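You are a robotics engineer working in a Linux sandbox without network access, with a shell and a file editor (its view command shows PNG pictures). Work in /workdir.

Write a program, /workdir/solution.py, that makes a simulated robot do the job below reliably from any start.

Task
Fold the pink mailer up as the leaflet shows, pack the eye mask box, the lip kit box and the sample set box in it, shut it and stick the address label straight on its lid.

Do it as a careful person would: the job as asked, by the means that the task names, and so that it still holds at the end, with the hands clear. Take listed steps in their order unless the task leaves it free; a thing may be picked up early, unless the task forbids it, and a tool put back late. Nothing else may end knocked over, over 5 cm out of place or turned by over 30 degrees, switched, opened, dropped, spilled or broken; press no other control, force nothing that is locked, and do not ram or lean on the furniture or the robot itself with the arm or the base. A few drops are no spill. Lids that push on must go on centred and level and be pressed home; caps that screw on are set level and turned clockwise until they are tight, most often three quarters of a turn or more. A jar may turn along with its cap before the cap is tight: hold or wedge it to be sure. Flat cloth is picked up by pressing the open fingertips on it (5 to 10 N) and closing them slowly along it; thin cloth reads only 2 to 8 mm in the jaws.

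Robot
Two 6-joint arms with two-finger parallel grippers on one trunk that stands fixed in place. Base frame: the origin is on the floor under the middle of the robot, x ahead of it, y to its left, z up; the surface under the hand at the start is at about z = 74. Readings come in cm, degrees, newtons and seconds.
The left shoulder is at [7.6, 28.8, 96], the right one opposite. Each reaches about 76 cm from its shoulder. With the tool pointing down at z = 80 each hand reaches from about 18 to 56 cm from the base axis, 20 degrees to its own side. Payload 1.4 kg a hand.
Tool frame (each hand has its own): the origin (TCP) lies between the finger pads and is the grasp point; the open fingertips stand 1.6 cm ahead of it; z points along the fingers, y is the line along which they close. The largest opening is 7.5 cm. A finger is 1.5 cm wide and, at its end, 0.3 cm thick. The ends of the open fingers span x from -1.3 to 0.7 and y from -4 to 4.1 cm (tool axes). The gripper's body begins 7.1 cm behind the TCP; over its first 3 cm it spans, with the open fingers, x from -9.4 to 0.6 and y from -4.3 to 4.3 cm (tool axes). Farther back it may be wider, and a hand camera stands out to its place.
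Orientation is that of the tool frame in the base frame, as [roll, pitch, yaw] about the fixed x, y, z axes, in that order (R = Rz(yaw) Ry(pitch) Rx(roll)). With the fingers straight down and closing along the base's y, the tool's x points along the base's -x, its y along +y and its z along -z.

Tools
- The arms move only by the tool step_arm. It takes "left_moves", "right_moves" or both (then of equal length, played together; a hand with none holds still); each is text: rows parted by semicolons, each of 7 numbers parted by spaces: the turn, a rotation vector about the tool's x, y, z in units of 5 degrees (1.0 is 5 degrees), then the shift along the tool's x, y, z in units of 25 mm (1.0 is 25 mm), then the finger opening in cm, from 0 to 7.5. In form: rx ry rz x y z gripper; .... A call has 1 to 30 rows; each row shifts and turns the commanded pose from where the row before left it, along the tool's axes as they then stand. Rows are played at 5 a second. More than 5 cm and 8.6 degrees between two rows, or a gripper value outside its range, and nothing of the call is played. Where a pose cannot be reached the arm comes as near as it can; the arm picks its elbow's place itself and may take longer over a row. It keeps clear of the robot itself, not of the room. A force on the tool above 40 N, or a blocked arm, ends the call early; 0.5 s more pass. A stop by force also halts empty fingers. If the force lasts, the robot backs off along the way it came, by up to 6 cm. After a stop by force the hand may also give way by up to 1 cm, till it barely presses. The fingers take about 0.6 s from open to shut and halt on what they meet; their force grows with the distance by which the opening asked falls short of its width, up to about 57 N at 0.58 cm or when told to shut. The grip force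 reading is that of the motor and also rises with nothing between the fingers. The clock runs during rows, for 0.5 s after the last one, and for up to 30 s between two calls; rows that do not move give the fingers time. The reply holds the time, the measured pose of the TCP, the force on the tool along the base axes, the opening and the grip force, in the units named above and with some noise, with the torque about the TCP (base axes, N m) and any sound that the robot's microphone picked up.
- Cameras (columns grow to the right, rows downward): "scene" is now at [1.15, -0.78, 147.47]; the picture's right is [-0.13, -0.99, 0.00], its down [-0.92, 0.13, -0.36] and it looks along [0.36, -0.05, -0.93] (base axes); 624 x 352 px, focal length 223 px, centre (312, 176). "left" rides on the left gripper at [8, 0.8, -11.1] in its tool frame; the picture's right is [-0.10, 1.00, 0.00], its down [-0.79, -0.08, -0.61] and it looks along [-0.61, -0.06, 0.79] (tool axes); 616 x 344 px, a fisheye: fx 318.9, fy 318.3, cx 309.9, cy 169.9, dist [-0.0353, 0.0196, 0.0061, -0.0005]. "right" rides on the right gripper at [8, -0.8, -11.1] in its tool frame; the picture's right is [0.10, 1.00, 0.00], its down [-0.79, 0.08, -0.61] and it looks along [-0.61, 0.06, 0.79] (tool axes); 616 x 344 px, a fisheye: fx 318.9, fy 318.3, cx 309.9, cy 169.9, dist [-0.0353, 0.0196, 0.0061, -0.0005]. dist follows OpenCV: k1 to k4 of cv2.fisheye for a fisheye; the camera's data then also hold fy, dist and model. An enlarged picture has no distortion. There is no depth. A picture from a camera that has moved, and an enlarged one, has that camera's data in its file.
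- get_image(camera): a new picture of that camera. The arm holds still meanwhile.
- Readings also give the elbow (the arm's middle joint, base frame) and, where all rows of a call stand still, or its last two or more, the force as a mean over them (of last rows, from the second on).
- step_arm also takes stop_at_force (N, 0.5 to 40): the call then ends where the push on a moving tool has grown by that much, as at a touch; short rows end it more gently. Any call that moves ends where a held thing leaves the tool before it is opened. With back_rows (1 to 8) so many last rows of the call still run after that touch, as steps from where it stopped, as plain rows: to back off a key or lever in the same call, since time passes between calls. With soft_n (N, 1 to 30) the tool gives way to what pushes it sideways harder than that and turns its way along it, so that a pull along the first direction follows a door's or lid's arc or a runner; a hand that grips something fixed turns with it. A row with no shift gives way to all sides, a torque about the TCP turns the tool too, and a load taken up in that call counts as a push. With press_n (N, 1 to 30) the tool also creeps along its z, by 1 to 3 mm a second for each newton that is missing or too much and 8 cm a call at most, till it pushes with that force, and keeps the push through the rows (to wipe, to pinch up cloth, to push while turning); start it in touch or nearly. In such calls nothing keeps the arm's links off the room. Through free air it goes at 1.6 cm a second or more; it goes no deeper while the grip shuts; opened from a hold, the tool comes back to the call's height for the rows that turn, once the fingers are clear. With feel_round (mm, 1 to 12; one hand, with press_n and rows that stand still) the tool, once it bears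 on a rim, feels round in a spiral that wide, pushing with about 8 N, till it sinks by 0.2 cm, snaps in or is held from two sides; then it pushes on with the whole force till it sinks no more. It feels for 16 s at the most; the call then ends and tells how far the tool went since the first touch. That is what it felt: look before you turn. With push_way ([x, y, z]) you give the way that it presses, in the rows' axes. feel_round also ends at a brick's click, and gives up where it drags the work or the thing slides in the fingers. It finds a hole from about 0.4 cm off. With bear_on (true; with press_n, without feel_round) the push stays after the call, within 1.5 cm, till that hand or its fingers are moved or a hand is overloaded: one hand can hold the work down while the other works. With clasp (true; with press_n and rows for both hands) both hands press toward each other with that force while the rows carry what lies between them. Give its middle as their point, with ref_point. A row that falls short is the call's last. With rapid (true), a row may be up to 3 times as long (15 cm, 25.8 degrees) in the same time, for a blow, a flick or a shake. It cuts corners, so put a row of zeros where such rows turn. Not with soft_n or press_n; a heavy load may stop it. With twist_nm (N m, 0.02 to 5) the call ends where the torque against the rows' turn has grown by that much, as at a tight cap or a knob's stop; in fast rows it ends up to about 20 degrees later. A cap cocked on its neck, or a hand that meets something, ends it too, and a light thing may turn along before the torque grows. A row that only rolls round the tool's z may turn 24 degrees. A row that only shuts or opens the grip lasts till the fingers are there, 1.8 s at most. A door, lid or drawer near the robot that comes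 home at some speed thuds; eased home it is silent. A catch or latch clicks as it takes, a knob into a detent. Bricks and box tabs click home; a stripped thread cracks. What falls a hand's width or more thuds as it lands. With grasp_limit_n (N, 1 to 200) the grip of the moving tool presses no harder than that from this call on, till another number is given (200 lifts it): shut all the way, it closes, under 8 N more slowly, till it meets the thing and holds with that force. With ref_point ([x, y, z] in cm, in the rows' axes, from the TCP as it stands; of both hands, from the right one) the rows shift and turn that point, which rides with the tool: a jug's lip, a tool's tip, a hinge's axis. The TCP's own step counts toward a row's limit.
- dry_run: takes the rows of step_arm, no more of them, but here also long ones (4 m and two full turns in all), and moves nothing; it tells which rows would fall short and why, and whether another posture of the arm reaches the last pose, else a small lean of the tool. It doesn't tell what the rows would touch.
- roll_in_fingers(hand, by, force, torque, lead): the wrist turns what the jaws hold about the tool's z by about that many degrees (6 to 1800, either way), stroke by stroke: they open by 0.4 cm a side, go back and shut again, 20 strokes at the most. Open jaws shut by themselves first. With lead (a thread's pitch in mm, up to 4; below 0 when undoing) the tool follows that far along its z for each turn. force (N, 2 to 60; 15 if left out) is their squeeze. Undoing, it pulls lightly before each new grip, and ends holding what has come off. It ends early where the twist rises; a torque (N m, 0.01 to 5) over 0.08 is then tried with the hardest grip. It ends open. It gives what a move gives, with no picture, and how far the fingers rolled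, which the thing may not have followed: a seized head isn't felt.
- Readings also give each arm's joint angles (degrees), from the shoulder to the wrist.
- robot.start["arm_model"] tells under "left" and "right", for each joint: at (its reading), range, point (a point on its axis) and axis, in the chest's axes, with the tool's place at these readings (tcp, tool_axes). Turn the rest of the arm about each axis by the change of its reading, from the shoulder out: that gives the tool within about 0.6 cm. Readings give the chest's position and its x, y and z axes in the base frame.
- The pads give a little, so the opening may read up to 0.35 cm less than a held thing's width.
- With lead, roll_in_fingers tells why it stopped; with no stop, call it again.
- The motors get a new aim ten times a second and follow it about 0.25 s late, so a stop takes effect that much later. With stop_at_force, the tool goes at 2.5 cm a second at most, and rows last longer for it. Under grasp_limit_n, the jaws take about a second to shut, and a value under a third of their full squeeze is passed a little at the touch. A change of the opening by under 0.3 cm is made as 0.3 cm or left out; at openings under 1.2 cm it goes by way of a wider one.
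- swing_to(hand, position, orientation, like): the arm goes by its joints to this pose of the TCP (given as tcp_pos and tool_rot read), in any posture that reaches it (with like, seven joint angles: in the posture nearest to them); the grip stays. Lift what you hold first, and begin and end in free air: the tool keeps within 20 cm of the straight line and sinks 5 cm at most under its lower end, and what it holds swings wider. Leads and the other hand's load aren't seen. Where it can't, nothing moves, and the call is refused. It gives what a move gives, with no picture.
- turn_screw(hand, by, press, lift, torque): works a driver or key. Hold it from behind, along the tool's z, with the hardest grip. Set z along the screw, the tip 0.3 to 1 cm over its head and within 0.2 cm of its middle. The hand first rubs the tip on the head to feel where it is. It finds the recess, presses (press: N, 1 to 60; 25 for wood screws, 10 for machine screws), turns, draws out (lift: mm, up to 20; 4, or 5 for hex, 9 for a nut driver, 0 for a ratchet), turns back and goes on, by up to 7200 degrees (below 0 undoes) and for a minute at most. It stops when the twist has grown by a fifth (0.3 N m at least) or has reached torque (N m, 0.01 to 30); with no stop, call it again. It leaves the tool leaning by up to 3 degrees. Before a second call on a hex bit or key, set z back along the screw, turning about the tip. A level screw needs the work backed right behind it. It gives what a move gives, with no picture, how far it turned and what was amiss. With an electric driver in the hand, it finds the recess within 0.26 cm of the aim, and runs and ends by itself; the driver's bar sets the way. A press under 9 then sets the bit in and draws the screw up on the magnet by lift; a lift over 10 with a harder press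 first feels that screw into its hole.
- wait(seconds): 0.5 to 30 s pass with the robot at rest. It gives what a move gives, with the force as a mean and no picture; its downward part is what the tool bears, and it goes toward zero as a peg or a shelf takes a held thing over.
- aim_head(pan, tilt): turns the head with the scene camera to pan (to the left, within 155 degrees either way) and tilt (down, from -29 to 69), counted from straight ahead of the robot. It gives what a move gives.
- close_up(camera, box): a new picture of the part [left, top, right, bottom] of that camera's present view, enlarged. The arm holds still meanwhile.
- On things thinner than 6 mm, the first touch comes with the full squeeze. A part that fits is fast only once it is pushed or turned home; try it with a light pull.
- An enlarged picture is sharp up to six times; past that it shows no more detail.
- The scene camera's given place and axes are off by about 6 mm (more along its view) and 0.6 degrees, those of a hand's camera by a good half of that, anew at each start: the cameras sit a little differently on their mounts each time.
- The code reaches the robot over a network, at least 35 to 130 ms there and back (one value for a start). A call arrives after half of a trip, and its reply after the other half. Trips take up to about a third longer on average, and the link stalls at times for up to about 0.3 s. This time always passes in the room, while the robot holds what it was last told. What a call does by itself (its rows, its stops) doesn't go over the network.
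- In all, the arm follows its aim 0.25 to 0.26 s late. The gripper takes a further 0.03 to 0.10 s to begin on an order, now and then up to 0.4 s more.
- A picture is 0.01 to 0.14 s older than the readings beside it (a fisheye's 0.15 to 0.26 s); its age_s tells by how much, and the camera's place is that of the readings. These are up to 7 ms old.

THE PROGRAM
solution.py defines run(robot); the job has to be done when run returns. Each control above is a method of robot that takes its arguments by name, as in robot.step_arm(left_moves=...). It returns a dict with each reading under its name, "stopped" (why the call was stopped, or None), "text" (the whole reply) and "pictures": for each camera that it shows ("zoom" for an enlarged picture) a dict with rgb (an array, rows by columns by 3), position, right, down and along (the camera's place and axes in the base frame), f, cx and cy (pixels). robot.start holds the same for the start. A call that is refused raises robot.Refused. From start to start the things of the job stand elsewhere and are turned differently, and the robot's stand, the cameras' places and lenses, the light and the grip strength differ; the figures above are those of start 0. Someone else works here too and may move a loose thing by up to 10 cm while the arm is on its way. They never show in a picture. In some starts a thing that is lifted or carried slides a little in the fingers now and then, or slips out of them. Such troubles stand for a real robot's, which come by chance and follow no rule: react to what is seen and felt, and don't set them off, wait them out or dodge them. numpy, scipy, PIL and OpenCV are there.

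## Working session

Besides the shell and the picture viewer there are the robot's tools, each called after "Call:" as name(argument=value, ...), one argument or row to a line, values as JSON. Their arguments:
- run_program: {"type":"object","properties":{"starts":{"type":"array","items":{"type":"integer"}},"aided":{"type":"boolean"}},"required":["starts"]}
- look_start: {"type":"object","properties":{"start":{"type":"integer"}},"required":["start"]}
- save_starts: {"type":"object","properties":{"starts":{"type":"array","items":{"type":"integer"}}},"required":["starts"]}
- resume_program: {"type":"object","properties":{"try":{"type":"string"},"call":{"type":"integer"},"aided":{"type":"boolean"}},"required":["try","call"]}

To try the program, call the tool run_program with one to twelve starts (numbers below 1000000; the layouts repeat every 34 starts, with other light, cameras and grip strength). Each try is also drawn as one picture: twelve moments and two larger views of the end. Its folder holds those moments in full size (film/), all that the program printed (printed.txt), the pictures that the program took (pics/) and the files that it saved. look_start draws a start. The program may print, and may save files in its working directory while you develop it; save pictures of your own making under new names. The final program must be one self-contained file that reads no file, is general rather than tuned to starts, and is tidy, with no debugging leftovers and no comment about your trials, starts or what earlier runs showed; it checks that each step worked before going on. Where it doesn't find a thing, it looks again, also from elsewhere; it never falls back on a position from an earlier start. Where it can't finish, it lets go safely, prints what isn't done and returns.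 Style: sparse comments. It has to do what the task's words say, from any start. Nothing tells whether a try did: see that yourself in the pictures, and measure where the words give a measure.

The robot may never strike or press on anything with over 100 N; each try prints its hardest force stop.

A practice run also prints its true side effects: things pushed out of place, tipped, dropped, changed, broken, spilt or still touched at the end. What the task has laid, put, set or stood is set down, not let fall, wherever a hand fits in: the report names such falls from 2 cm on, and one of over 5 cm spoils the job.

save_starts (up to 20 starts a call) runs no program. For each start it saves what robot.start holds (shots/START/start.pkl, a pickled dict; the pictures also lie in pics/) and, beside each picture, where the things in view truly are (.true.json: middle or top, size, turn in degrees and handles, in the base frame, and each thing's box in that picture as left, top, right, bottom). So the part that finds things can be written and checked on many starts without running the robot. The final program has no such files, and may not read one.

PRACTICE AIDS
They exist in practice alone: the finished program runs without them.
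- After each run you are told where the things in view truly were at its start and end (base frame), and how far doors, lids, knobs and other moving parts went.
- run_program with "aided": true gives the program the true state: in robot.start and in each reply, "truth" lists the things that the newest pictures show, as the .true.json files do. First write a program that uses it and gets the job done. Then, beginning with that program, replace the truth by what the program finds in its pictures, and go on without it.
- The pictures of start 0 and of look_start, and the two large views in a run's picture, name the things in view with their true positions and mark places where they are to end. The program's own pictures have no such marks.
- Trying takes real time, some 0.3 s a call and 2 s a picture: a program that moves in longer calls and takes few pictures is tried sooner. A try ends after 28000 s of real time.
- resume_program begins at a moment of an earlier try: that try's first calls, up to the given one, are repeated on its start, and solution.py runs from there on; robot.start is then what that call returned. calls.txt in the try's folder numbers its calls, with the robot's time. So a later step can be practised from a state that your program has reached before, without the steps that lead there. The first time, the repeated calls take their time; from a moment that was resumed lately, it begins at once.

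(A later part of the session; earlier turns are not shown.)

```bash
cd /workdir && ls && wc -l src/* dev/*.py && cat dev/mk.sh && cat src/a_geo.py src/b_arm.py
```

```text
dev
m1.png
m2.png
pics
runs
shots
solution.py
src
start0
   106 src/a_geo.py
   304 src/b_arm.py
    86 src/c_view.py
   145 src/d_model.py
   185 src/e_fit.py
    57 src/e_gcartons.py
    69 src/e_hlabel.py
    44 src/f_job.py
   111 src/g_pack.py
   136 dev/base.py
    41 dev/body.py
    30 dev/clear.py
    73 dev/dbg.py
    17 dev/draw.py
    51 dev/dry.py
    15 dev/e.py
    27 dev/e034.py
    23 dev/e035.py
    26 dev/e1.py
     5 dev/env.py
   106 dev/fit.py
    22 dev/geo.py
    22 dev/lay.py
     6 dev/layouts.py
   122 dev/lib.py
    80 dev/model.py
    11 dev/mont.py
     6 dev/t.py
    16 dev/t2.py
    24 dev/t3.py
  1966 total
#!/bin/bash
cd /workdir; cat src/[a-y]_*.py dev/dbg.py dev/lib.py "$@" > solution.py; python -c "import ast;ast.parse(open('/workdir/solution.py').read())"
"""Fold the pink mailer, pack the three boxes, shut it and stick on the label."""
import re
from collections import namedtuple

import cv2
import numpy as np
from scipy.optimize import minimize
from scipy.spatial.transform import Rotation

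TABLE = 74.0
HANDS = ("left", "right")
X, Y, Z = np.eye(3)
TIP = 1.6 * Z
TRUNK = np.array([16.4, 39.4, 87.5])
DOWN = np.diag([-1.0, 1.0, -1.0])


class Failed(Exception):
    """A step of the job could not be done."""


def V(*a):
    return np.array(a, float)


def unit(v):
    return np.asarray(v, float) / np.linalg.norm(v)


def cs(a):
    return np.cos(np.radians(a)), np.sin(np.radians(a))


def wrap(a, period=360.0):
    return (a + period / 2) % period - period / 2


def turn(v):
    return cv2.Rodrigues(np.radians(np.asarray(v, float)))[0]


def rotvec(R):
    return np.degrees(Rotation.from_matrix(R).as_rotvec())


def rx(a):
    return turn(a * X)


def ry(a):
    return turn(a * Y)


def rz(a):
    return turn(a * Z)


def ori(heading, tilt=0.0, roll=0.0):
    """Fingers tilted from straight down towards the heading, then rolled."""
    return rz(heading) @ ry(-tilt) @ DOWN @ rz(roll)


def bearing(v):
    return float(np.degrees(np.arctan2(v[1], v[0])))


class Pose(namedtuple("Pose", "p R grip push free", defaults=(None, np.zeros(3), False))):
    """A pose of a hand. push: the force (N) of the fingertips; free: reached by the joints, not in a line."""

    def moved(self, shift):
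        return self._replace(p=self.p + shift, push=np.zeros(3))

    def back(self, distance):
        return self.moved(-distance * self.R[:, 2])

    def opened(self, grip):
        return self._replace(grip=grip)

    def pushing(self, push):
        return self._replace(push=push)

    def freely(self):
        return self._replace(free=True)


class Block(namedtuple("Block", "centre R half")):
    """A box in the room."""

    def distance(self, points):
        beyond = np.abs((points - self.centre) @ self.R) - self.half
        return np.linalg.norm(np.maximum(beyond, 0), axis=-1) + np.minimum(beyond.max(-1), 0)


def at(point, R, grip=None, finger=0, push=np.zeros(3)):
    """Pose with a fingertip (finger = +-1) or the middle of both tips at the point."""
    offset = TIP + (finger * grip / 2 * Y if finger else 0)
    return Pose(np.asarray(point, float) - R @ offset, R, grip, push)


def tool(along, closing):
    """Orientation with the fingers pointing along one direction and the tool's y nearest to the other."""
    z = unit(along)
    x = unit(np.cross(closing, z))
    return np.c_[x, np.cross(z, x), z]


class Arm:
    """Kinematics of one arm, with the errors between its readings and its true pose."""
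    USED = [0, 1, 3, 4, 5, 6]
    # joint zeros, mount of the arm, mount of the camera (degrees, cm)
    SPREAD = V(1.2, 1.2, 1.2, 1.8, 1.3, 2.2, .3, .3, .3, .6, .6, .05, .3, .3, .3, .25, .25, .25)
    SAG = V(0, 0.09, 0.15, 0.25, 0.45, 0)
    FRICTION = V(0.3, 0.7, 0.45, 0.45, 0.45, 0.35)
    STIFFNESS = V(1.4, 1.4, 1.4, 0.175, 0.175, 0.175)
    HAND = V(*[(x, y, -8.6, 1.5) for x in (-7.9, -4.4, -0.9) for y in (-3, 0, 3)], (-4.4, 0, -13, 3.3),
             (-4.4, 0, -17, 3.3), (-3, 0, -5, 2.5), (1.5, 0, -13.5, 1), (5, 0, -12.7, 1), (8.5, 0, -12, 1.9))

    def __init__(self, name, start):
        model, chest = start["arm_model"][name], V(*start["chest position"])
        self.name = name
        self.side = 1 if name == "left" else -1
        self.zero = np.array(model["at"])[self.USED]
        self.limits = np.array(model["range"])[self.USED]
        self.points = np.array(model["point"])[self.USED] + chest
        self.axes = np.array([unit(model["axis"][i]) for i in self.USED])
        self.tcp = model["tcp"] + chest
        u, _, vt = np.linalg.svd(np.array(model["tool_axes"]).T)
        self.tool = u @ vt
        self.error = np.zeros(len(self.SPREAD))
        self.q = self.zero.copy()
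        self.read(start)
        self.sync(self.read_p, self.read_R)
        self.grip = float(np.clip(self.opening, 0, 7.5))
        self.adrift = False

    def forward(self, q):
        R, t, points, axes = np.eye(3), np.zeros(3), [], []
        for axis, point, angle in zip(self.axes, self.points, q - self.zero):
            points.append(R @ point + t)
            axes.append(R @ axis)
            Q = turn(axis * angle)
            t = t + R @ (point - Q @ point)
            R = R @ Q
        return R @ self.tcp + t, R @ self.tool, np.array(points), np.array(axes)

    def inverse(self, p, R, q=None, margin=0.0):
        """Joint angles for a pose and how far they miss it."""
        if q is None:
            heading = self.axes[0, 2] * bearing(p - 24 * R[:, 2] - self.points[0])
            q = V(heading, 35, 110, 20, 90, 0)
        for _ in range(40):
            p1, R1, points, axes = self.forward(q)
            miss = np.r_[p - p1, 20 * cv2.Rodrigues(R @ R1.T)[0].ravel()]
            if np.linalg.norm(miss) < 0.005:
                break
            J = np.r_[np.cross(axes, p1 - points).T, 20 * axes.T]
            step = np.degrees(np.linalg.solve(J.T @ J + 0.3 * np.eye(6), J.T @ miss))
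            step *= min(1, 20 / np.abs(step).max())
            q = np.clip(q + step, self.limits[:, 0] + margin, self.limits[:, 1] - margin)
            q[2] = max(q[2], 12)
        return q, float(np.linalg.norm(miss))

    def sag(self, q):
        p, R, points, axes = self.forward(q)
        masses = ((points[1:3].mean(0), 2, 0.9), (points[2:4].mean(0), 3, 1.2),
                  (points[4], 4, 0.4), (p - 11 * R[:, 2], 6, 0.9))
        torque = np.zeros(6)
        for centre, joints, kg in masses:
            torque[:joints] -= 0.098 * kg * np.cross(axes, centre - points)[:joints, 2]
        return self.SAG * (torque - V(0, 7, 0, 0, 0, 0))

    def true_pose(self, q, error=None):
        e = self.error if error is None else error
        p, R = self.forward(q + e[:6] + self.sag(q))[:2]
        Q = turn(e[9:12])
        return self.points[0] + e[6:9] + Q @ (p - self.points[0]), Q @ R

    def joints_for(self, pose, near=None):
        """Joint readings at which the hand truly has this pose, and by how much it falls short."""
        e, Q = self.error, turn(self.error[9:12])
        p = self.points[0] + Q.T @ (pose.p - self.points[0] - e[6:9])
        q, miss = self.inverse(p, Q.T @ pose.R, None if near is None else near + e[:6], -5.0)
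        q = q - e[:6] - self.sag(q)
        return q, miss + np.maximum(0, np.maximum(self.limits[:, 0] + 1.5 - q, q - self.limits[:, 1] + 1.5)).sum()

    def reaches(self, poses):
        q = None
        for pose in poses:
            q, miss = self.joints_for(pose, q)
            if miss > 0.1:
                return False
        return True

    def links(self, q):
        """Spheres (centres, radii) along the forearm, the wrist, the hand, its fingers and its camera."""
        p, R, points, _ = self.forward(q)
        hand = p + V((-3.8, 0, -18.4), (-4.4, 0, -9), (-3, 0, -5), TIP, (0, 0, -14), (8.5, 0, -12)) @ R.T
        ends = ((points[2], 6.0, points[3], 6.0), (points[3], 4.7, points[4], 4.7), (hand[0], 4.3, hand[1], 5.3),
                (hand[2], 3.0, hand[3], 0.0), (hand[4], 1.5, hand[5], 1.5))
        spheres = np.vstack([np.linspace(np.r_[a, r], np.r_[b, s], 7) for a, r, b, s in ends])
        return spheres[:, :3], spheres[:, 3]

    def hull(self, q):
        """Spheres (centres, radii) that fill the arm from its elbow to the roots of its fingers."""
        p, R, points, _ = self.forward(q)
        arm = np.vstack([np.linspace(points[2], points[3], 6), np.linspace(points[3], points[4], 3)])
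        return np.vstack([arm, p + self.HAND[:, :3] @ R.T]), np.r_[np.full(len(arm), 4.0), self.HAND[:, 3]]

    def outline(self):
        """Spheres (centre, radius) that cover the whole arm as it stands."""
        points = self.forward(self.q)[2]
        upper = np.linspace(np.r_[points[1], 5.5], np.r_[points[2], 7.5], 7)
        return np.vstack([upper, np.c_[self.links(self.q)]])

    def clearance(self, q, blocks):
        centres, radii = self.hull(q)
        return min([(block.distance(centres) - radii).min() for block in blocks], default=np.inf)

    def gap(self, q, other, other_q):
        (a, r), (b, s) = self.links(q), other.links(other_q)
        return (np.linalg.norm(a[:, None] - b, axis=2) - r[:, None] - s).min()

    def room(self, q):
        """How far the arm stays from the trunk, the table and the ends of its joints' ranges."""
        centres, radii = self.links(q)
        beyond = np.abs(centres) - TRUNK
        trunk = np.linalg.norm(np.maximum(beyond, 0), axis=1) + np.minimum(beyond.max(1), 0) - radii
        table = (centres[:, 2] - radii - TABLE)[np.r_[0:21, 28:35]]
        return min(trunk.min(), table.min(), np.minimum(q - self.limits[:, 0], self.limits[:, 1] - q).min() / 3)

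    def rate(self, poses):
        """The least room along the poses (below zero where they are out of reach), and the joints at each."""
        q, worst, joints = None, np.inf, []
        for pose in poses:
            q, miss = self.joints_for(pose, q)
            worst = min(worst, self.room(q) if miss < 0.1 else -miss)
            joints.append(q)
        return worst, joints

    def read(self, reply):
        self.read_p = V(*reply[self.name + "_tcp_pos"])
        self.read_R = Rotation.from_euler("xyz", reply[self.name + "_tool_rot"], degrees=True).as_matrix()
        self.q = self.inverse(self.read_p, self.read_R, np.array(reply[self.name + "_joint angles"])[self.USED], -5.0)[0]
        self.opening = reply[self.name + "_opening"]
        self.force = V(*reply[self.name + "_contact_force"])

    def sync(self, p, R):
        self.sent = (p, R)
        self.aim = self.inverse(p, R, self.q, -5.0)[0]
        self.lead, self.push = np.zeros(6), np.zeros(3)

    @property
    def pose(self):
        return Pose(*self.true_pose(self.q), self.opening)

    @property
    def goal(self):
        return Pose(*self.true_pose(self.aim), self.grip, self.push)

    def tip(self, finger=0):
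        p, R, opening = self.pose[:3]
        return p + R @ (TIP + finger * opening / 2 * Y)

    def counts(self, way, speed, spin):
        """How many steps each leg of the way takes."""
        legs = zip([self.goal, *way], way)
        return [int(np.ceil(max(np.linalg.norm(b.p - a.p) / speed, np.linalg.norm(rotvec(a.R.T @ b.R)) / spin,
                                np.linalg.norm(b.push - a.push) / 3.5, 0.5) - 0.02)) for a, b in legs]

    def plan(self, way, counts):
        """Evenly spaced steps along the way: joint readings, opening and push."""
        last, q, out = self.goal, self.aim, []
        for pose, count in zip(way, counts):
            pose = pose._replace(grip=last.grip) if pose.grip is None else pose
            if pose.free:
                out += self.travel(q, last.grip, pose)
                last, q = pose, out[-1][0]
                continue
            swing = rotvec(last.R.T @ pose.R)
            for k in np.arange(1, count + 1) / count:
                q, miss = self.joints_for(Pose(last.p + k * (pose.p - last.p), last.R @ turn(k * swing)), q)
                if miss > 3.0:
                    raise Failed(f"the {self.name} hand cannot reach {np.round(pose.p)}")
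                out.append((np.clip(q, self.limits[:, 0] + 1.5, self.limits[:, 1] - 1.5),
                            last.grip + k * (pose.grip - last.grip), last.push + k * (pose.push - last.push)))
            last = pose
        return out

    def travel(self, q, grip, pose):
        """Steps that take the joints straight from q to the pose."""
        end, miss = self.joints_for(pose)
        if miss > 3.0:
            raise Failed(f"the {self.name} hand cannot reach {np.round(pose.p)}")
        end = np.clip(end, self.limits[:, 0] + 1.5, self.limits[:, 1] - 1.5)
        hands = [self.forward(q + k * (end - q))[:2] for k in np.linspace(0, 1, 9)]
        fastest = max(max(np.linalg.norm(b[0] - a[0]) / 3.6, np.linalg.norm(rotvec(a[1].T @ b[1])) / 6.5)
                      for a, b in zip(hands, hands[1:]))
        count = int(8 * fastest) + 1
        return [(q + k * (end - q), grip + k * (pose.grip - grip), np.zeros(3)) for k in np.arange(1, count + 1) / count]

    def rows(self, steps):
        """Rows for step_arm; each joint is led by its friction and by the push that it has to give."""
        out = []
        for q, grip, push in steps:
            p, R, points, axes = self.forward(q)
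            torque = np.cross(axes, p + R @ TIP - points) / 100 @ np.c_[push, self.push]
            give, before = (torque / self.STIFFNESS[:, None]).T
            self.lead = np.clip(self.lead + 4 * (q - self.aim) + give - before, -self.FRICTION, self.FRICTION)
            p, R = self.forward(np.clip(q + self.lead + give, self.limits[:, 0] + 0.5, self.limits[:, 1] - 0.5))[:2]
            p0, R0 = self.sent
            swing, shift = rotvec(R0.T @ R), R0.T @ (p - p0)
            part = 1 / max(1, np.linalg.norm(swing) / 8.5, np.linalg.norm(shift) / 4.9)
            p, R = p0 + part * R0 @ shift, R0 @ turn(part * swing)
            row = np.r_[part * swing / 5, part * shift / 2.5, np.clip(grip, 0, 7.5)]
            out.append(" ".join(f"{x:.4f}" for x in row))
            self.sent, self.aim, self.grip, self.push = (p, R), q, grip, push
        return "; ".join(out)


class Rig:
    """The robot, moved and read in true coordinates."""
    HEAD_SPREAD = V(.45, .45, .7, .45, .45, .45)

    def __init__(self, robot):
        self.robot = robot
        self.left, self.right = (Arm(name, robot.start) for name in HANDS)
        self.arms = {"left": self.left, "right": self.right}
        self.head_error = np.zeros(6)
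        self.scene = robot.start["pictures"]["scene"]
        self.reply = robot.start
        self.clicks = 0

    def call(self, name, **args):
        self.reply = getattr(self.robot, name)(**args)
        for arm in self.arms.values():
            if arm.name + "_tcp_pos" in self.reply:
                arm.read(self.reply)
        return self.reply

    def move(self, ways, speed=3.0, spin=6.5, together=False, **options):
        """Play the ways {arm: [poses]}; speed in cm and spin in degrees a row. together: pose for pose in step."""
        for arm, way in ways.items():
            if arm.adrift and way[0].free:
                self.resync(arm)
        counts = {arm: arm.counts(way, speed, spin) for arm, way in ways.items()}
        if together:
            counts = dict.fromkeys(ways, np.max(list(counts.values()), 0))
        plans = {arm: arm.plan(way, counts[arm]) for arm, way in ways.items()}
        count, done = max(map(len, plans.values())), 0
        plans = {arm: steps + steps[-1:] * (count - len(steps)) for arm, steps in plans.items()}
        while done < count:
            reply = self.play({arm: steps[done:done + 30] for arm, steps in plans.items()}, **options)
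            if "out of reach" in reply["text"]:
                for arm in plans:
                    arm.adrift = True
            if not reply["stopped"]:
                done += 30
                continue
            # A stop sets the commands of both hands to their readings; a hand that was holding takes up its push again.
            idle = {arm: [(arm.aim, arm.grip, arm.push)] * 2 for arm in self.arms.values() if arm not in plans}
            for arm in self.arms.values():
                arm.sync(arm.read_p, arm.read_R)
                arm.adrift = True
            if idle:
                self.play(idle)
            slip = re.search(r"row (\d+)[^:]*: the held thing left", reply["text"])
            if not slip:
                return False
            done += max(int(slip[1]) - 1, 1)
        return True

    def play(self, plans, **options):
        reply = self.call("step_arm", **{arm.name + "_moves": arm.rows(steps) for arm, steps in plans.items()}, **options)
        self.clicks += reply["text"].count("click")
        return reply

    def go(self, arm, *way, **options):
        return self.move({arm: way}, **options)

    def grip(self, arm, opening, limit=200):
        """Work the fingers alone and wait for them."""
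        self.play({arm: [(arm.aim, opening, arm.push)] * 2}, grasp_limit_n=limit)
        return arm.opening

    def resync(self, arm):
        """Command the present pose outright, since rows only add to a command that is no longer known exactly."""
        p, R = arm.forward(arm.q)[:2]
        try:
            self.call("swing_to", hand=arm.name, position=p.tolist(), like=np.insert(arm.q, 2, 0).tolist(),
                      orientation=Rotation.from_matrix(R).as_euler("xyz", degrees=True).tolist())
        except self.robot.Refused:
            return
        arm.sync(p, R)
        arm.adrift = False

    def hand_view(self, arm):
        return View(self.call("get_image", camera=arm.name)["pictures"][arm.name], self, arm)

    def scene_view(self, centre=None, half=None):
        """The whole scene, or an enlargement that spans half (cm) to each side of the centre."""
        if centre is None:
            self.scene = self.call("get_image", camera="scene")["pictures"]["scene"]
            return View(self.scene, self)
        whole = View(self.scene, self)
        reach = self.scene["f"] * half / ((centre - whole.eye) @ whole.axes[2]) * whole.size / whole.size[0]
        middle = np.clip(whole.px(centre), reach, whole.size - reach)
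        box = np.r_[middle - reach, middle + reach].astype(int).tolist()
        return View(self.call("close_up", camera="scene", box=box)["pictures"]["zoom"], self)
```

```bash
cd /workdir && cat src/c_view.py src/d_model.py src/e_fit.py
```

```text
class View:
    """A picture with its camera's corrected pose."""

    def __init__(self, pic, rig, arm=None):
        self.pic, self.rig, self.arm = pic, rig, arm
        self.rgb = cv2.GaussianBlur(pic["rgb"].astype(np.float32), (0, 0), 0.8) + 6
        self.light = np.log(self.rgb[..., 1])
        self.red = np.log(self.rgb[..., 0]) - self.light
        self.blue = np.log(self.rgb[..., 2]) - self.light
        self.size = V(*self.rgb.shape[1::-1])
        self.given = V(*pic["position"]), np.array([pic["right"], pic["down"], pic["along"]], float)
        self.arms = np.vstack([other.outline() for other in rig.arms.values() if other is not arm])
        if arm:
            self.q, self.opening = arm.q, arm.opening
            self.mount = (self.given[0] - arm.read_p) @ arm.read_R, self.given[1] @ arm.read_R
        self.place()

    def pose(self, error):
        if not self.arm:
            eye, axes = self.given
            return eye + error[:3] @ axes, turn(error[3:]).T @ axes
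        p, R = self.arm.true_pose(self.q, error)
        return p + R @ (self.mount[0] + error[12:15]), self.mount[1] @ turn(error[15:]).T @ R.T

    def place(self, error=None, slip=np.zeros(6)):
        """Set the camera's pose from the calibration and a small slip of this one picture."""
        if error is None:
            error = self.arm.error if self.arm else self.rig.head_error
        eye, axes = self.pose(error)
        self.eye, self.axes = eye + slip[:3], axes @ turn(slip[3:]).T

    def pose_jacobian(self, error):
        eye, axes = self.pose(error)
        moved = [self.pose(error + 0.1 * e) for e in np.eye(len(error))]
        return np.array([np.r_[p - eye, rotvec(a.T @ axes)] for p, a in moved]).T / 0.1

    def px(self, points):
        d, pic = (np.asarray(points, float) - self.eye) @ self.axes.T, self.pic
        if pic.get("model") == "fisheye":
            r = np.hypot(d[..., 0], d[..., 1]) + 1e-9
            t = np.arctan2(r, d[..., 2])
            scale = t * np.polyval(np.r_[pic["dist"][::-1], 1], t * t) / r
        else:
            scale = 1 / np.maximum(d[..., 2], 1e-3)
        return d[..., :2] * scale[..., None] * (pic["f"], pic.get("fy", pic["f"])) + (pic["cx"] - 0.5, pic["cy"] - 0.5)

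    def rays(self, px):
        pic = self.pic
        d = (np.asarray(px, float) + 0.5 - (pic["cx"], pic["cy"])) / (pic["f"], pic.get("fy", pic["f"]))
        depth = np.ones(d.shape[:-1])
        if pic.get("model") == "fisheye":
            r = t = np.linalg.norm(d, axis=-1) + 1e-9
            for _ in range(6):
                t = r / np.polyval(np.r_[pic["dist"][::-1], 1], t * t)
            depth = r / np.tan(t)
        return np.concatenate([d, depth[..., None]], -1) @ self.axes

    def on_level(self, px, z):
        rays = self.rays(px)
        return self.eye + rays * ((z - self.eye[2]) / np.minimum(rays[..., 2:], -1e-6))

    def sees(self, points, border=3):
        px = self.px(points)
        ahead = (points - self.eye) @ self.axes[2] > 2
        return ahead & (px > border).all(-1) & (px < self.size - 1 - border).all(-1)

    def hidden(self, points):
        """Which of the points lie behind an arm."""
        sight, out = points - self.eye, np.zeros(points.shape[:-1], bool)
        length = np.linalg.norm(sight, axis=-1)
        for sphere in self.arms:
            centre = sphere[:3] - self.eye
            along = np.clip(sight @ centre / length, 0, length)
            out |= centre @ centre - along * (2 * sight @ centre / length - along) < sphere[3] ** 2
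        return out

    def sample(self, image, px):
        px = px.astype(np.float32)
        return cv2.remap(image, px[..., 0], px[..., 1], cv2.INTER_LINEAR, borderMode=cv2.BORDER_REPLICATE)

    def gradient(self, points, normal):
        """How the picture's coordinate along each normal grows as the point moves."""
        return np.stack([((self.px(points + 0.01 * e) - self.px(points - 0.01 * e)) * normal).sum(-1) / 0.02
                         for e in np.eye(3)], -1)


# The blank in flat coordinates: u along the floor, v towards the lid, z up from the table.
CARD = 0.3
WALL = 6.3


def _panels():
    ear = [(8.98, 6.25), (14.1, 6.25), (14.42, 6.6), (14.42, 10.4), (12.0, 11.72), (8.98, 11.98)]
    wing = [(8.18, 12.4), (9.3, 12.7), (10.4, 13.35), (11.5, 14.35), (12.5, 15.7), (13.5, 17.3),
            (13.5, 21.25), (8.18, 23.0)]
    tuck = [(7.72, 23.64), (7.72, 27.3), (7.55, 28.1), (7.1, 28.75), (6.5, 29.17), (5.7, 29.32)]

    def flip(outline, a, b=1):
        return [(a * u, b * v) for u, v in outline]

    def both(outline):
        return outline + flip(outline, -1)[::-1]

    # name: parent, point on the crease, its axis, outline
    out = {"floor": (None, (0, 0), (1, 0), both([(9.33, -5.9), (9.33, 5.9)])),
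           "front": ("floor", (0, -5.9), (-1, 0),
                     both([(9.0, -5.9), (9.0, -12.12), (1.05, -12.12), (0.85, -11.5), (0.35, -11.1)])),
           "back": ("floor", (0, 5.9), (1, 0), both([(9.0, 5.9), (9.0, 12.19)])),
           "lid": ("back", (0, 12.19), (1, 0), both([(8.18, 12.19), (8.18, 23.64)])),
           "tuck": ("lid", (0, 23.64), (1, 0), both(tuck))}
    for side, k in (("R", 1), ("L", -1)):
        for name, parent, u, outline in (
                ("outer", "floor", 9.33, [(9.33, -6.0), (15.63, -6.0), (15.63, 6.0), (9.33, 6.0)]),
                ("top", "outer" + side, 15.63, [(15.63, -5.6), (16.31, -5.6), (16.31, 5.6), (15.63, 5.6)]),
                ("inner", "top" + side, 16.31, [(16.31, -5.6), (22.42, -5.3), (22.42, 5.3), (16.31, 5.6)]),
                ("earF", "front", 8.98, flip(ear, 1, -1)), ("earB", "back", 8.98, ear), ("wing", "lid", 8.18, wing)):
            out[name + side] = (parent, (u * k, 0), (0, -k), flip(outline, k))
    return out


PANELS = _panels()
NAMES = list(PANELS)


def _carries():
    """carries[i, j]: the crease of panel i moves panel j."""
    out = np.eye(len(NAMES), dtype=bool)
    for j, name in enumerate(NAMES[1:], 1):
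        out[:, j] |= out[:, NAMES.index(PANELS[name][0])]
    return out


def _layout():
    ids = np.full((1000, 1000), -1, np.int8)
    for i, name in enumerate(NAMES):
        mask = np.zeros(ids.shape, np.uint8)
        cv2.fillPoly(mask, [np.round((np.array(PANELS[name][3]) + (25, 15)) * 320).astype(np.int32)], 1, shift=4)
        ids[mask > 0] = i
    return ids


CARRIES = _carries()
LAYOUT = _layout()


def panel_at(uv):
    cell = np.clip(np.round((uv + (25, 15)) * 20), 0, 999).astype(int)
    return LAYOUT[cell[..., 1], cell[..., 0]]


def _edge_samples(step=0.6):
    """Rows of: panel, u, v, outward direction, the panel across the crease or -1."""
    rows = []
    for i, name in enumerate(NAMES):
        outline = np.array(PANELS[name][3])
        for a, b in zip(outline, np.roll(outline, -1, 0)):
            count = max(1, int(np.linalg.norm(b - a) / step))
            normal = unit([(b - a)[1], (a - b)[0]])
            for t in (np.arange(count) + 0.5) / count:
                p = a + (b - a) * t
                out = normal if panel_at(p - 0.15 * normal) == i else -normal
                other = int(panel_at(p + 0.12 * out))
                joined = other >= 0 and (PANELS[NAMES[other]][0] == name or PANELS[name][0] == NAMES[other])
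                rows.append((i, *p, *out, other if joined else -1))
    return np.array(rows)


EDGES = _edge_samples()


class Mailer:
    """Pose of the mailer's floor and the angles of its creases."""

    def __init__(self, R, t, angles=None):
        self.R, self.t = R, np.array(t, float)
        self.angles = {**dict.fromkeys(NAMES[1:], 0.0), **(angles or {})}
        frames = {"floor": (self.R, self.t)}
        self.pivots, self.axes = np.zeros((2, len(NAMES), 3))
        for i, name in enumerate(NAMES[1:], 1):
            parent, point, axis, _ = PANELS[name]
            pivot, Q = V(*point, CARD / 2), turn(V(*axis, 0) * self.angles[name])
            R, t = frames[parent]
            frames[name] = R @ Q, t + R @ (pivot - Q @ pivot)
            self.pivots[i], self.axes[i] = R @ pivot + t, R @ V(*axis, 0)
        self.Rs, self.ts = (np.array(part) for part in zip(*frames.values()))

    @classmethod
    def lying(cls, x, y, yaw, angles=None):
        return cls(rz(yaw), V(x, y, TABLE), angles)

    def __call__(self, u, v, z=0.0):
        return self.t + self.R @ V(u, v, z)

    def __getitem__(self, crease):
        return self.angles[crease]

    def local(self, points):
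        return (np.asarray(points) - self.t) @ self.R

    @property
    def yaw(self):
        return bearing(self.R[:, 0])

    def bent(self, **angles):
        return Mailer(self.R, self.t, {**self.angles, **angles})

    def on(self, panel, u, v, z=CARD / 2):
        i = NAMES.index(panel)
        return self.Rs[i] @ V(u, v, z) + self.ts[i]

    def blocks(self, *panels):
        out = []
        for name in panels:
            outline = np.array(PANELS[name][3])
            low, high = outline.min(0), outline.max(0)
            out.append(Block(self.on(name, *(low + high) / 2), self.Rs[NAMES.index(name)], V(*(high - low) / 2, CARD / 2)))
        return out

    def first_hit(self, eye, points, skip=None):
        """Along the rays from the eye through the points: the nearest panel and its range (1 at the point)."""
        start = np.einsum("kji,kj->ki", self.Rs, eye - self.ts)
        way = (points - eye) @ self.Rs
        reach = (CARD / 2 - start[:, None, 2]) / np.where(np.abs(way[..., 2]) < 1e-6, 1e-6, way[..., 2])
        hit = panel_at(start[:, None, :2] + reach[..., None] * way[..., :2]) == np.arange(len(NAMES))[:, None]
        if skip is not None:
            hit[skip, np.arange(len(points))] = False
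        reach = np.where(hit & (reach > 0), reach, np.inf)
        best = reach.min(0)
        return np.where(np.isfinite(best), reach.argmin(0), -1), best


Matches = namedtuple("Matches", "panel points normal offset scale tried")


def edge_matches(view, m, reach):
    """The model's visible edges and how far from them (px) the picture shows them, within reach (cm)."""
    k = EDGES[:, 0].astype(int)
    Rs, ts = m.Rs[k], m.ts[k]
    facing = np.sign(((view.eye - ts) * Rs[:, :, 2]).sum(1))
    points = np.einsum("nij,nj->ni", Rs, np.c_[EDGES[:, 1:3], CARD / 2 * (1 + facing)]) + ts
    outward = np.einsum("nij,nj->ni", Rs[:, :, :2], EDGES[:, 3:5])
    sight = points - view.eye
    dist = np.linalg.norm(sight, axis=1)
    across = np.cross(sight, np.cross(outward, Rs[:, :, 2]))
    across *= (np.sign((across * outward).sum(1)) / (np.linalg.norm(across, axis=1) + 1e-9))[:, None]
    ok = view.sees(points) & (np.abs((Rs[:, :, 2] * sight).sum(1)) > 0.12 * dist)
    ok &= m.first_hit(view.eye, points - 0.15 * outward, k)[1] > 1 - 0.25 / dist
    ok &= np.maximum(*[m.first_hit(view.eye, points + s * across, k)[0] for s in (0.35, 0.7)]) < 0
    if not ok.any():
        return None
    k, points, across, dist = k[ok], points[ok], across[ok], dist[ok]
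    px = view.px(points)
    along = view.px(points + 0.1 * np.cross(outward, Rs[:, :, 2])[ok]) - px
    normal = along[:, ::-1] * (1, -1) / (np.linalg.norm(along, axis=1)[:, None] + 1e-9)
    normal *= np.sign((normal * (view.px(points + 0.1 * across) - px)).sum(1))[:, None]
    scale = view.pic["f"] / dist
    span = np.clip(reach * scale, 2.5, 45)[:, None]
    steps = np.arange(-int(span.max()) - 6, int(span.max()) + 7)
    line = px[:, None] + steps[None, :, None] * normal[:, None]
    red, light = view.sample(view.red, line), view.sample(view.light, line)
    inside = (line > 0).all(2) & (line < view.size - 1).all(2)
    s = steps[4:-4]
    slope = red[:, 3:-5] - red[:, 5:-3]
    good = (red[:, :-8] - red[:, 8:] > 0.14) & (np.abs(light[:, :-8] - light[:, 8:]) < 0.45)
    good &= (np.abs(s) <= span) & inside[:, :-8] & inside[:, 8:]
    score = np.where(good, slope * np.exp(-0.5 * (s / span) ** 2), 0)
    row, j = np.arange(len(k)), np.clip(score.argmax(1), 1, len(s) - 2)
    a, b, c = slope[row, j - 1], slope[row, j], slope[row, j + 1]
    found = (score[row, j] > 0.03) & (b >= a) & (b >= c)
    offset = s[j] + np.clip(0.5 * (a - c) / np.minimum(a - 2 * b + c, -1e-6), -0.5, 0.5)
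    return Matches(k[found], points[found], normal[found], offset[found], scale[found], len(k))


def fingertip(view, k):
    """Where a hand's camera shows the end of an open finger against the pink card, or None."""
    p, R = view.arm.true_pose(view.q)
    x, y = np.round(view.px(p + R @ V(0.6, k * 3.9, 1.62))).astype(int) - 28
    patch = cv2.resize(view.rgb[y:y + 56, x:x + 56, 0], None, fx=4, fy=4, interpolation=cv2.INTER_CUBIC)
    finger, ground = np.percentile(patch[-24:], 15), np.median(patch[:40])
    if np.percentile(view.red[y:y + 20, x + 8:x + 48], 5) < 0.15:
        return None
    count, labels, stats, _ = cv2.connectedComponentsWithStats((patch < (finger + ground) / 2).astype(np.uint8))
    if count < 2 or ground < 1.7 * finger:
        return None
    rows, columns = np.nonzero(labels == 1 + stats[1:, cv2.CC_STAT_AREA].argmax())
    top = rows.min()
    end = columns[rows < top + 12]
    around = patch[max(0, top - 40):max(1, top - 12), max(0, end.min() - 24):end.max() + 24]
    if top < 30 or rows.max() < len(patch) - 1 or np.ptp(end) > 48 or around.min() < 0.8 * ground:
        return None
    return V(x, y) + (V(end.mean(), top) - 1.5) / 4


def calibrate_camera(arm, views):
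    """Fit the hand camera's mount to the fingertips: the arm's errors and their information matrix."""
    info = np.diag(arm.SPREAD ** -2.0)
    seen = {k: [px for px in (fingertip(view, k) for view in views) if px is not None] for k in (-1, 1)}
    seen = {k: np.median(px, 0) for k, px in seen.items() if px}
    if not seen:
        return arm.error, info

    def misses(error):
        views[0].place(error)
        p, R = arm.true_pose(views[0].q, error)
        return np.concatenate([views[0].px(p + R @ V(0.6, k * 3.9, 1.62)) - px for k, px in seen.items()])

    miss = misses(arm.error)
    J = np.stack([misses(arm.error + 0.1 * e) - miss for e in np.eye(len(info))], 1) / 0.1
    info = info + J.T @ J
    return arm.error - np.linalg.solve(info, J.T @ miss), info


Fit = namedtuple("Fit", "mailer share count spread")


def fit_mailer(views, start, shift=1.5, spin=4.0, free=None, priors=None, lift=0.0,
               reaches=(2.5, 1.8, 1.2, 0.8, 0.5, 0.35)):
    """Fit the mailer's pose and its free creases {name: spread} to the views.

    With priors {arm or None: (mean, information)}, the calibration of those cameras is fitted too.
    """
    free, priors = free or {}, priors or {}
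    creases = [NAMES.index(name) for name in free]
    slips = [V(.1, .1, .1, .2, .2, .2) if view.arm else V(.03, .03, .03, .02, .02, .02) for view in views]
    spread = np.r_[shift, shift, 0.03 + lift, 0.1 + 4 * lift, 0.1 + 4 * lift, spin, list(free.values()), np.concatenate(slips)]
    own, first, blocks = 6 + len(free), len(spread), {}
    for key, (mean, _) in priors.items():
        blocks[key], first = slice(first, first + len(mean)), first + len(mean)
    info, x = np.zeros((first, first)), np.zeros(first)
    info[:len(spread), :len(spread)] = np.diag(spread ** -2.0)
    for key, block in blocks.items():
        info[block, block] = priors[key][1]
    camera = [view.pose_jacobian(priors[view.arm][0]) if view.arm in priors else None for view in views]

    def state():
        for i, view in enumerate(views):
            error = priors[view.arm][0] + x[blocks[view.arm]] if view.arm in priors else None
            view.place(error, x[own + 6 * i:own + 6 * i + 6])
        angles = {name: start[name] + change for name, change in zip(free, x[6:])}
        return Mailer(turn(x[3:6]) @ start.R, start.t + x[:3], {**start.angles, **angles})

    for reach in reaches:
        m, rows, offsets, scales, tried = state(), [], [], [], 0
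        for i, view in enumerate(views):
            e = edge_matches(view, m, reach)
            if not e or not len(e.panel):
                continue
            g = view.gradient(e.points, e.normal)
            J = np.zeros((len(g), len(x)))
            J[:, :6] = np.c_[g, np.radians(np.cross(e.points - m.t, g))]
            for j, c in enumerate(creases):
                J[:, 6 + j] = np.radians(np.cross(e.points - m.pivots[c], g) @ m.axes[c]) * CARRIES[c, e.panel]
            J[:, own + 6 * i:own + 6 * i + 6] = moved = -np.c_[g, np.radians(np.cross(e.points - view.eye, g))]
            if camera[i] is not None:
                J[:, blocks[view.arm]] = moved @ camera[i]
            rows.append(J)
            offsets.append(e.offset)
            scales.append(e.scale)
            tried += e.tried
        if not rows:
            return Fit(start, 0.0, 0, dict(free))
        J, offset, scale = np.vstack(rows), np.concatenate(offsets), np.concatenate(scales)
        step = np.zeros(len(x))
        for _ in range(6):
            weight = 1 / (1 + ((offset - J @ step) / np.maximum(0.35 * reach * scale, 1.2)) ** 2) ** 2
            weight /= 1.5 ** 2 + (0.12 * scale) ** 2
            H = J.T @ (J * weight[:, None]) + info
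            step = np.linalg.solve(H, J.T @ (weight * offset) - info @ x)
        x += step
    m = state()
    for key, block in blocks.items():
        if key:
            key.error = priors[key][0] + x[block]
        else:
            views[0].rig.head_error = priors[key][0] + x[block]
    close = int((np.abs(offset - J @ step) < np.maximum(1.5, 0.15 * scale)).sum())
    return Fit(m, close / tried, close, dict(zip(free, np.sqrt(np.diag(np.linalg.inv(H)))[6:])))


class Plan:
    """The view warped onto a level plane, as seen from straight above."""

    def __init__(self, view, z, x_range, y_range, step):
        xs, ys = np.arange(*x_range, step), np.arange(*y_range, step)
        self.origin, self.step = V(xs[0], ys[0]), step
        self.points = np.stack([*np.meshgrid(xs, ys), np.full((len(ys), len(xs)), z)], -1)
        self.seen = view.sees(self.points, 1)
        px = view.px(self.points)
        self.red, self.blue, self.light = (view.sample(image, px) for image in (view.red, view.blue, view.light))

    def xy(self, cell):
        return self.origin + self.step * np.asarray(cell, float)


def table_colour(view):
    plan = Plan(view, TABLE, (25, 60), (-45, 30), 1.0)
    grey = plan.seen & (np.abs(plan.red) < 0.2) & (np.abs(plan.blue) < 0.25) & (plan.light > 4.2)
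    return [np.median(image[grey]) for image in (plan.red, plan.blue, plan.light)]


def find_blank(view):
    """Coarse pose of the flat blank and the share of it that shows pink."""
    plan = Plan(view, TABLE + CARD, (-10, 100), (-65, 70), 0.5)
    red, blue, light = table_colour(view)
    pink = plan.seen & (plan.red - red > 0.2) & (plan.red - red < 0.9) & (plan.blue - blue > -0.08)
    bare = plan.seen & ~pink & (plan.light > light - 0.5)
    evidence = pink.astype(np.float32) - bare
    grid = np.stack(np.meshgrid(*[np.arange(-31, 31.1, 0.5)] * 2), -1)
    best = (-np.inf,)
    for yaw in range(-180, 180, 3):
        shape = (panel_at(grid @ rz(yaw)[:2, :2]) >= 0).astype(np.float32)
        _, score, _, cell = cv2.minMaxLoc(cv2.matchTemplate(evidence, shape, cv2.TM_CCORR))
        best = max(best, (score / shape.sum(), *(plan.xy(cell) + 31), yaw))
    return Mailer.lying(*best[1:]), best[0]
```

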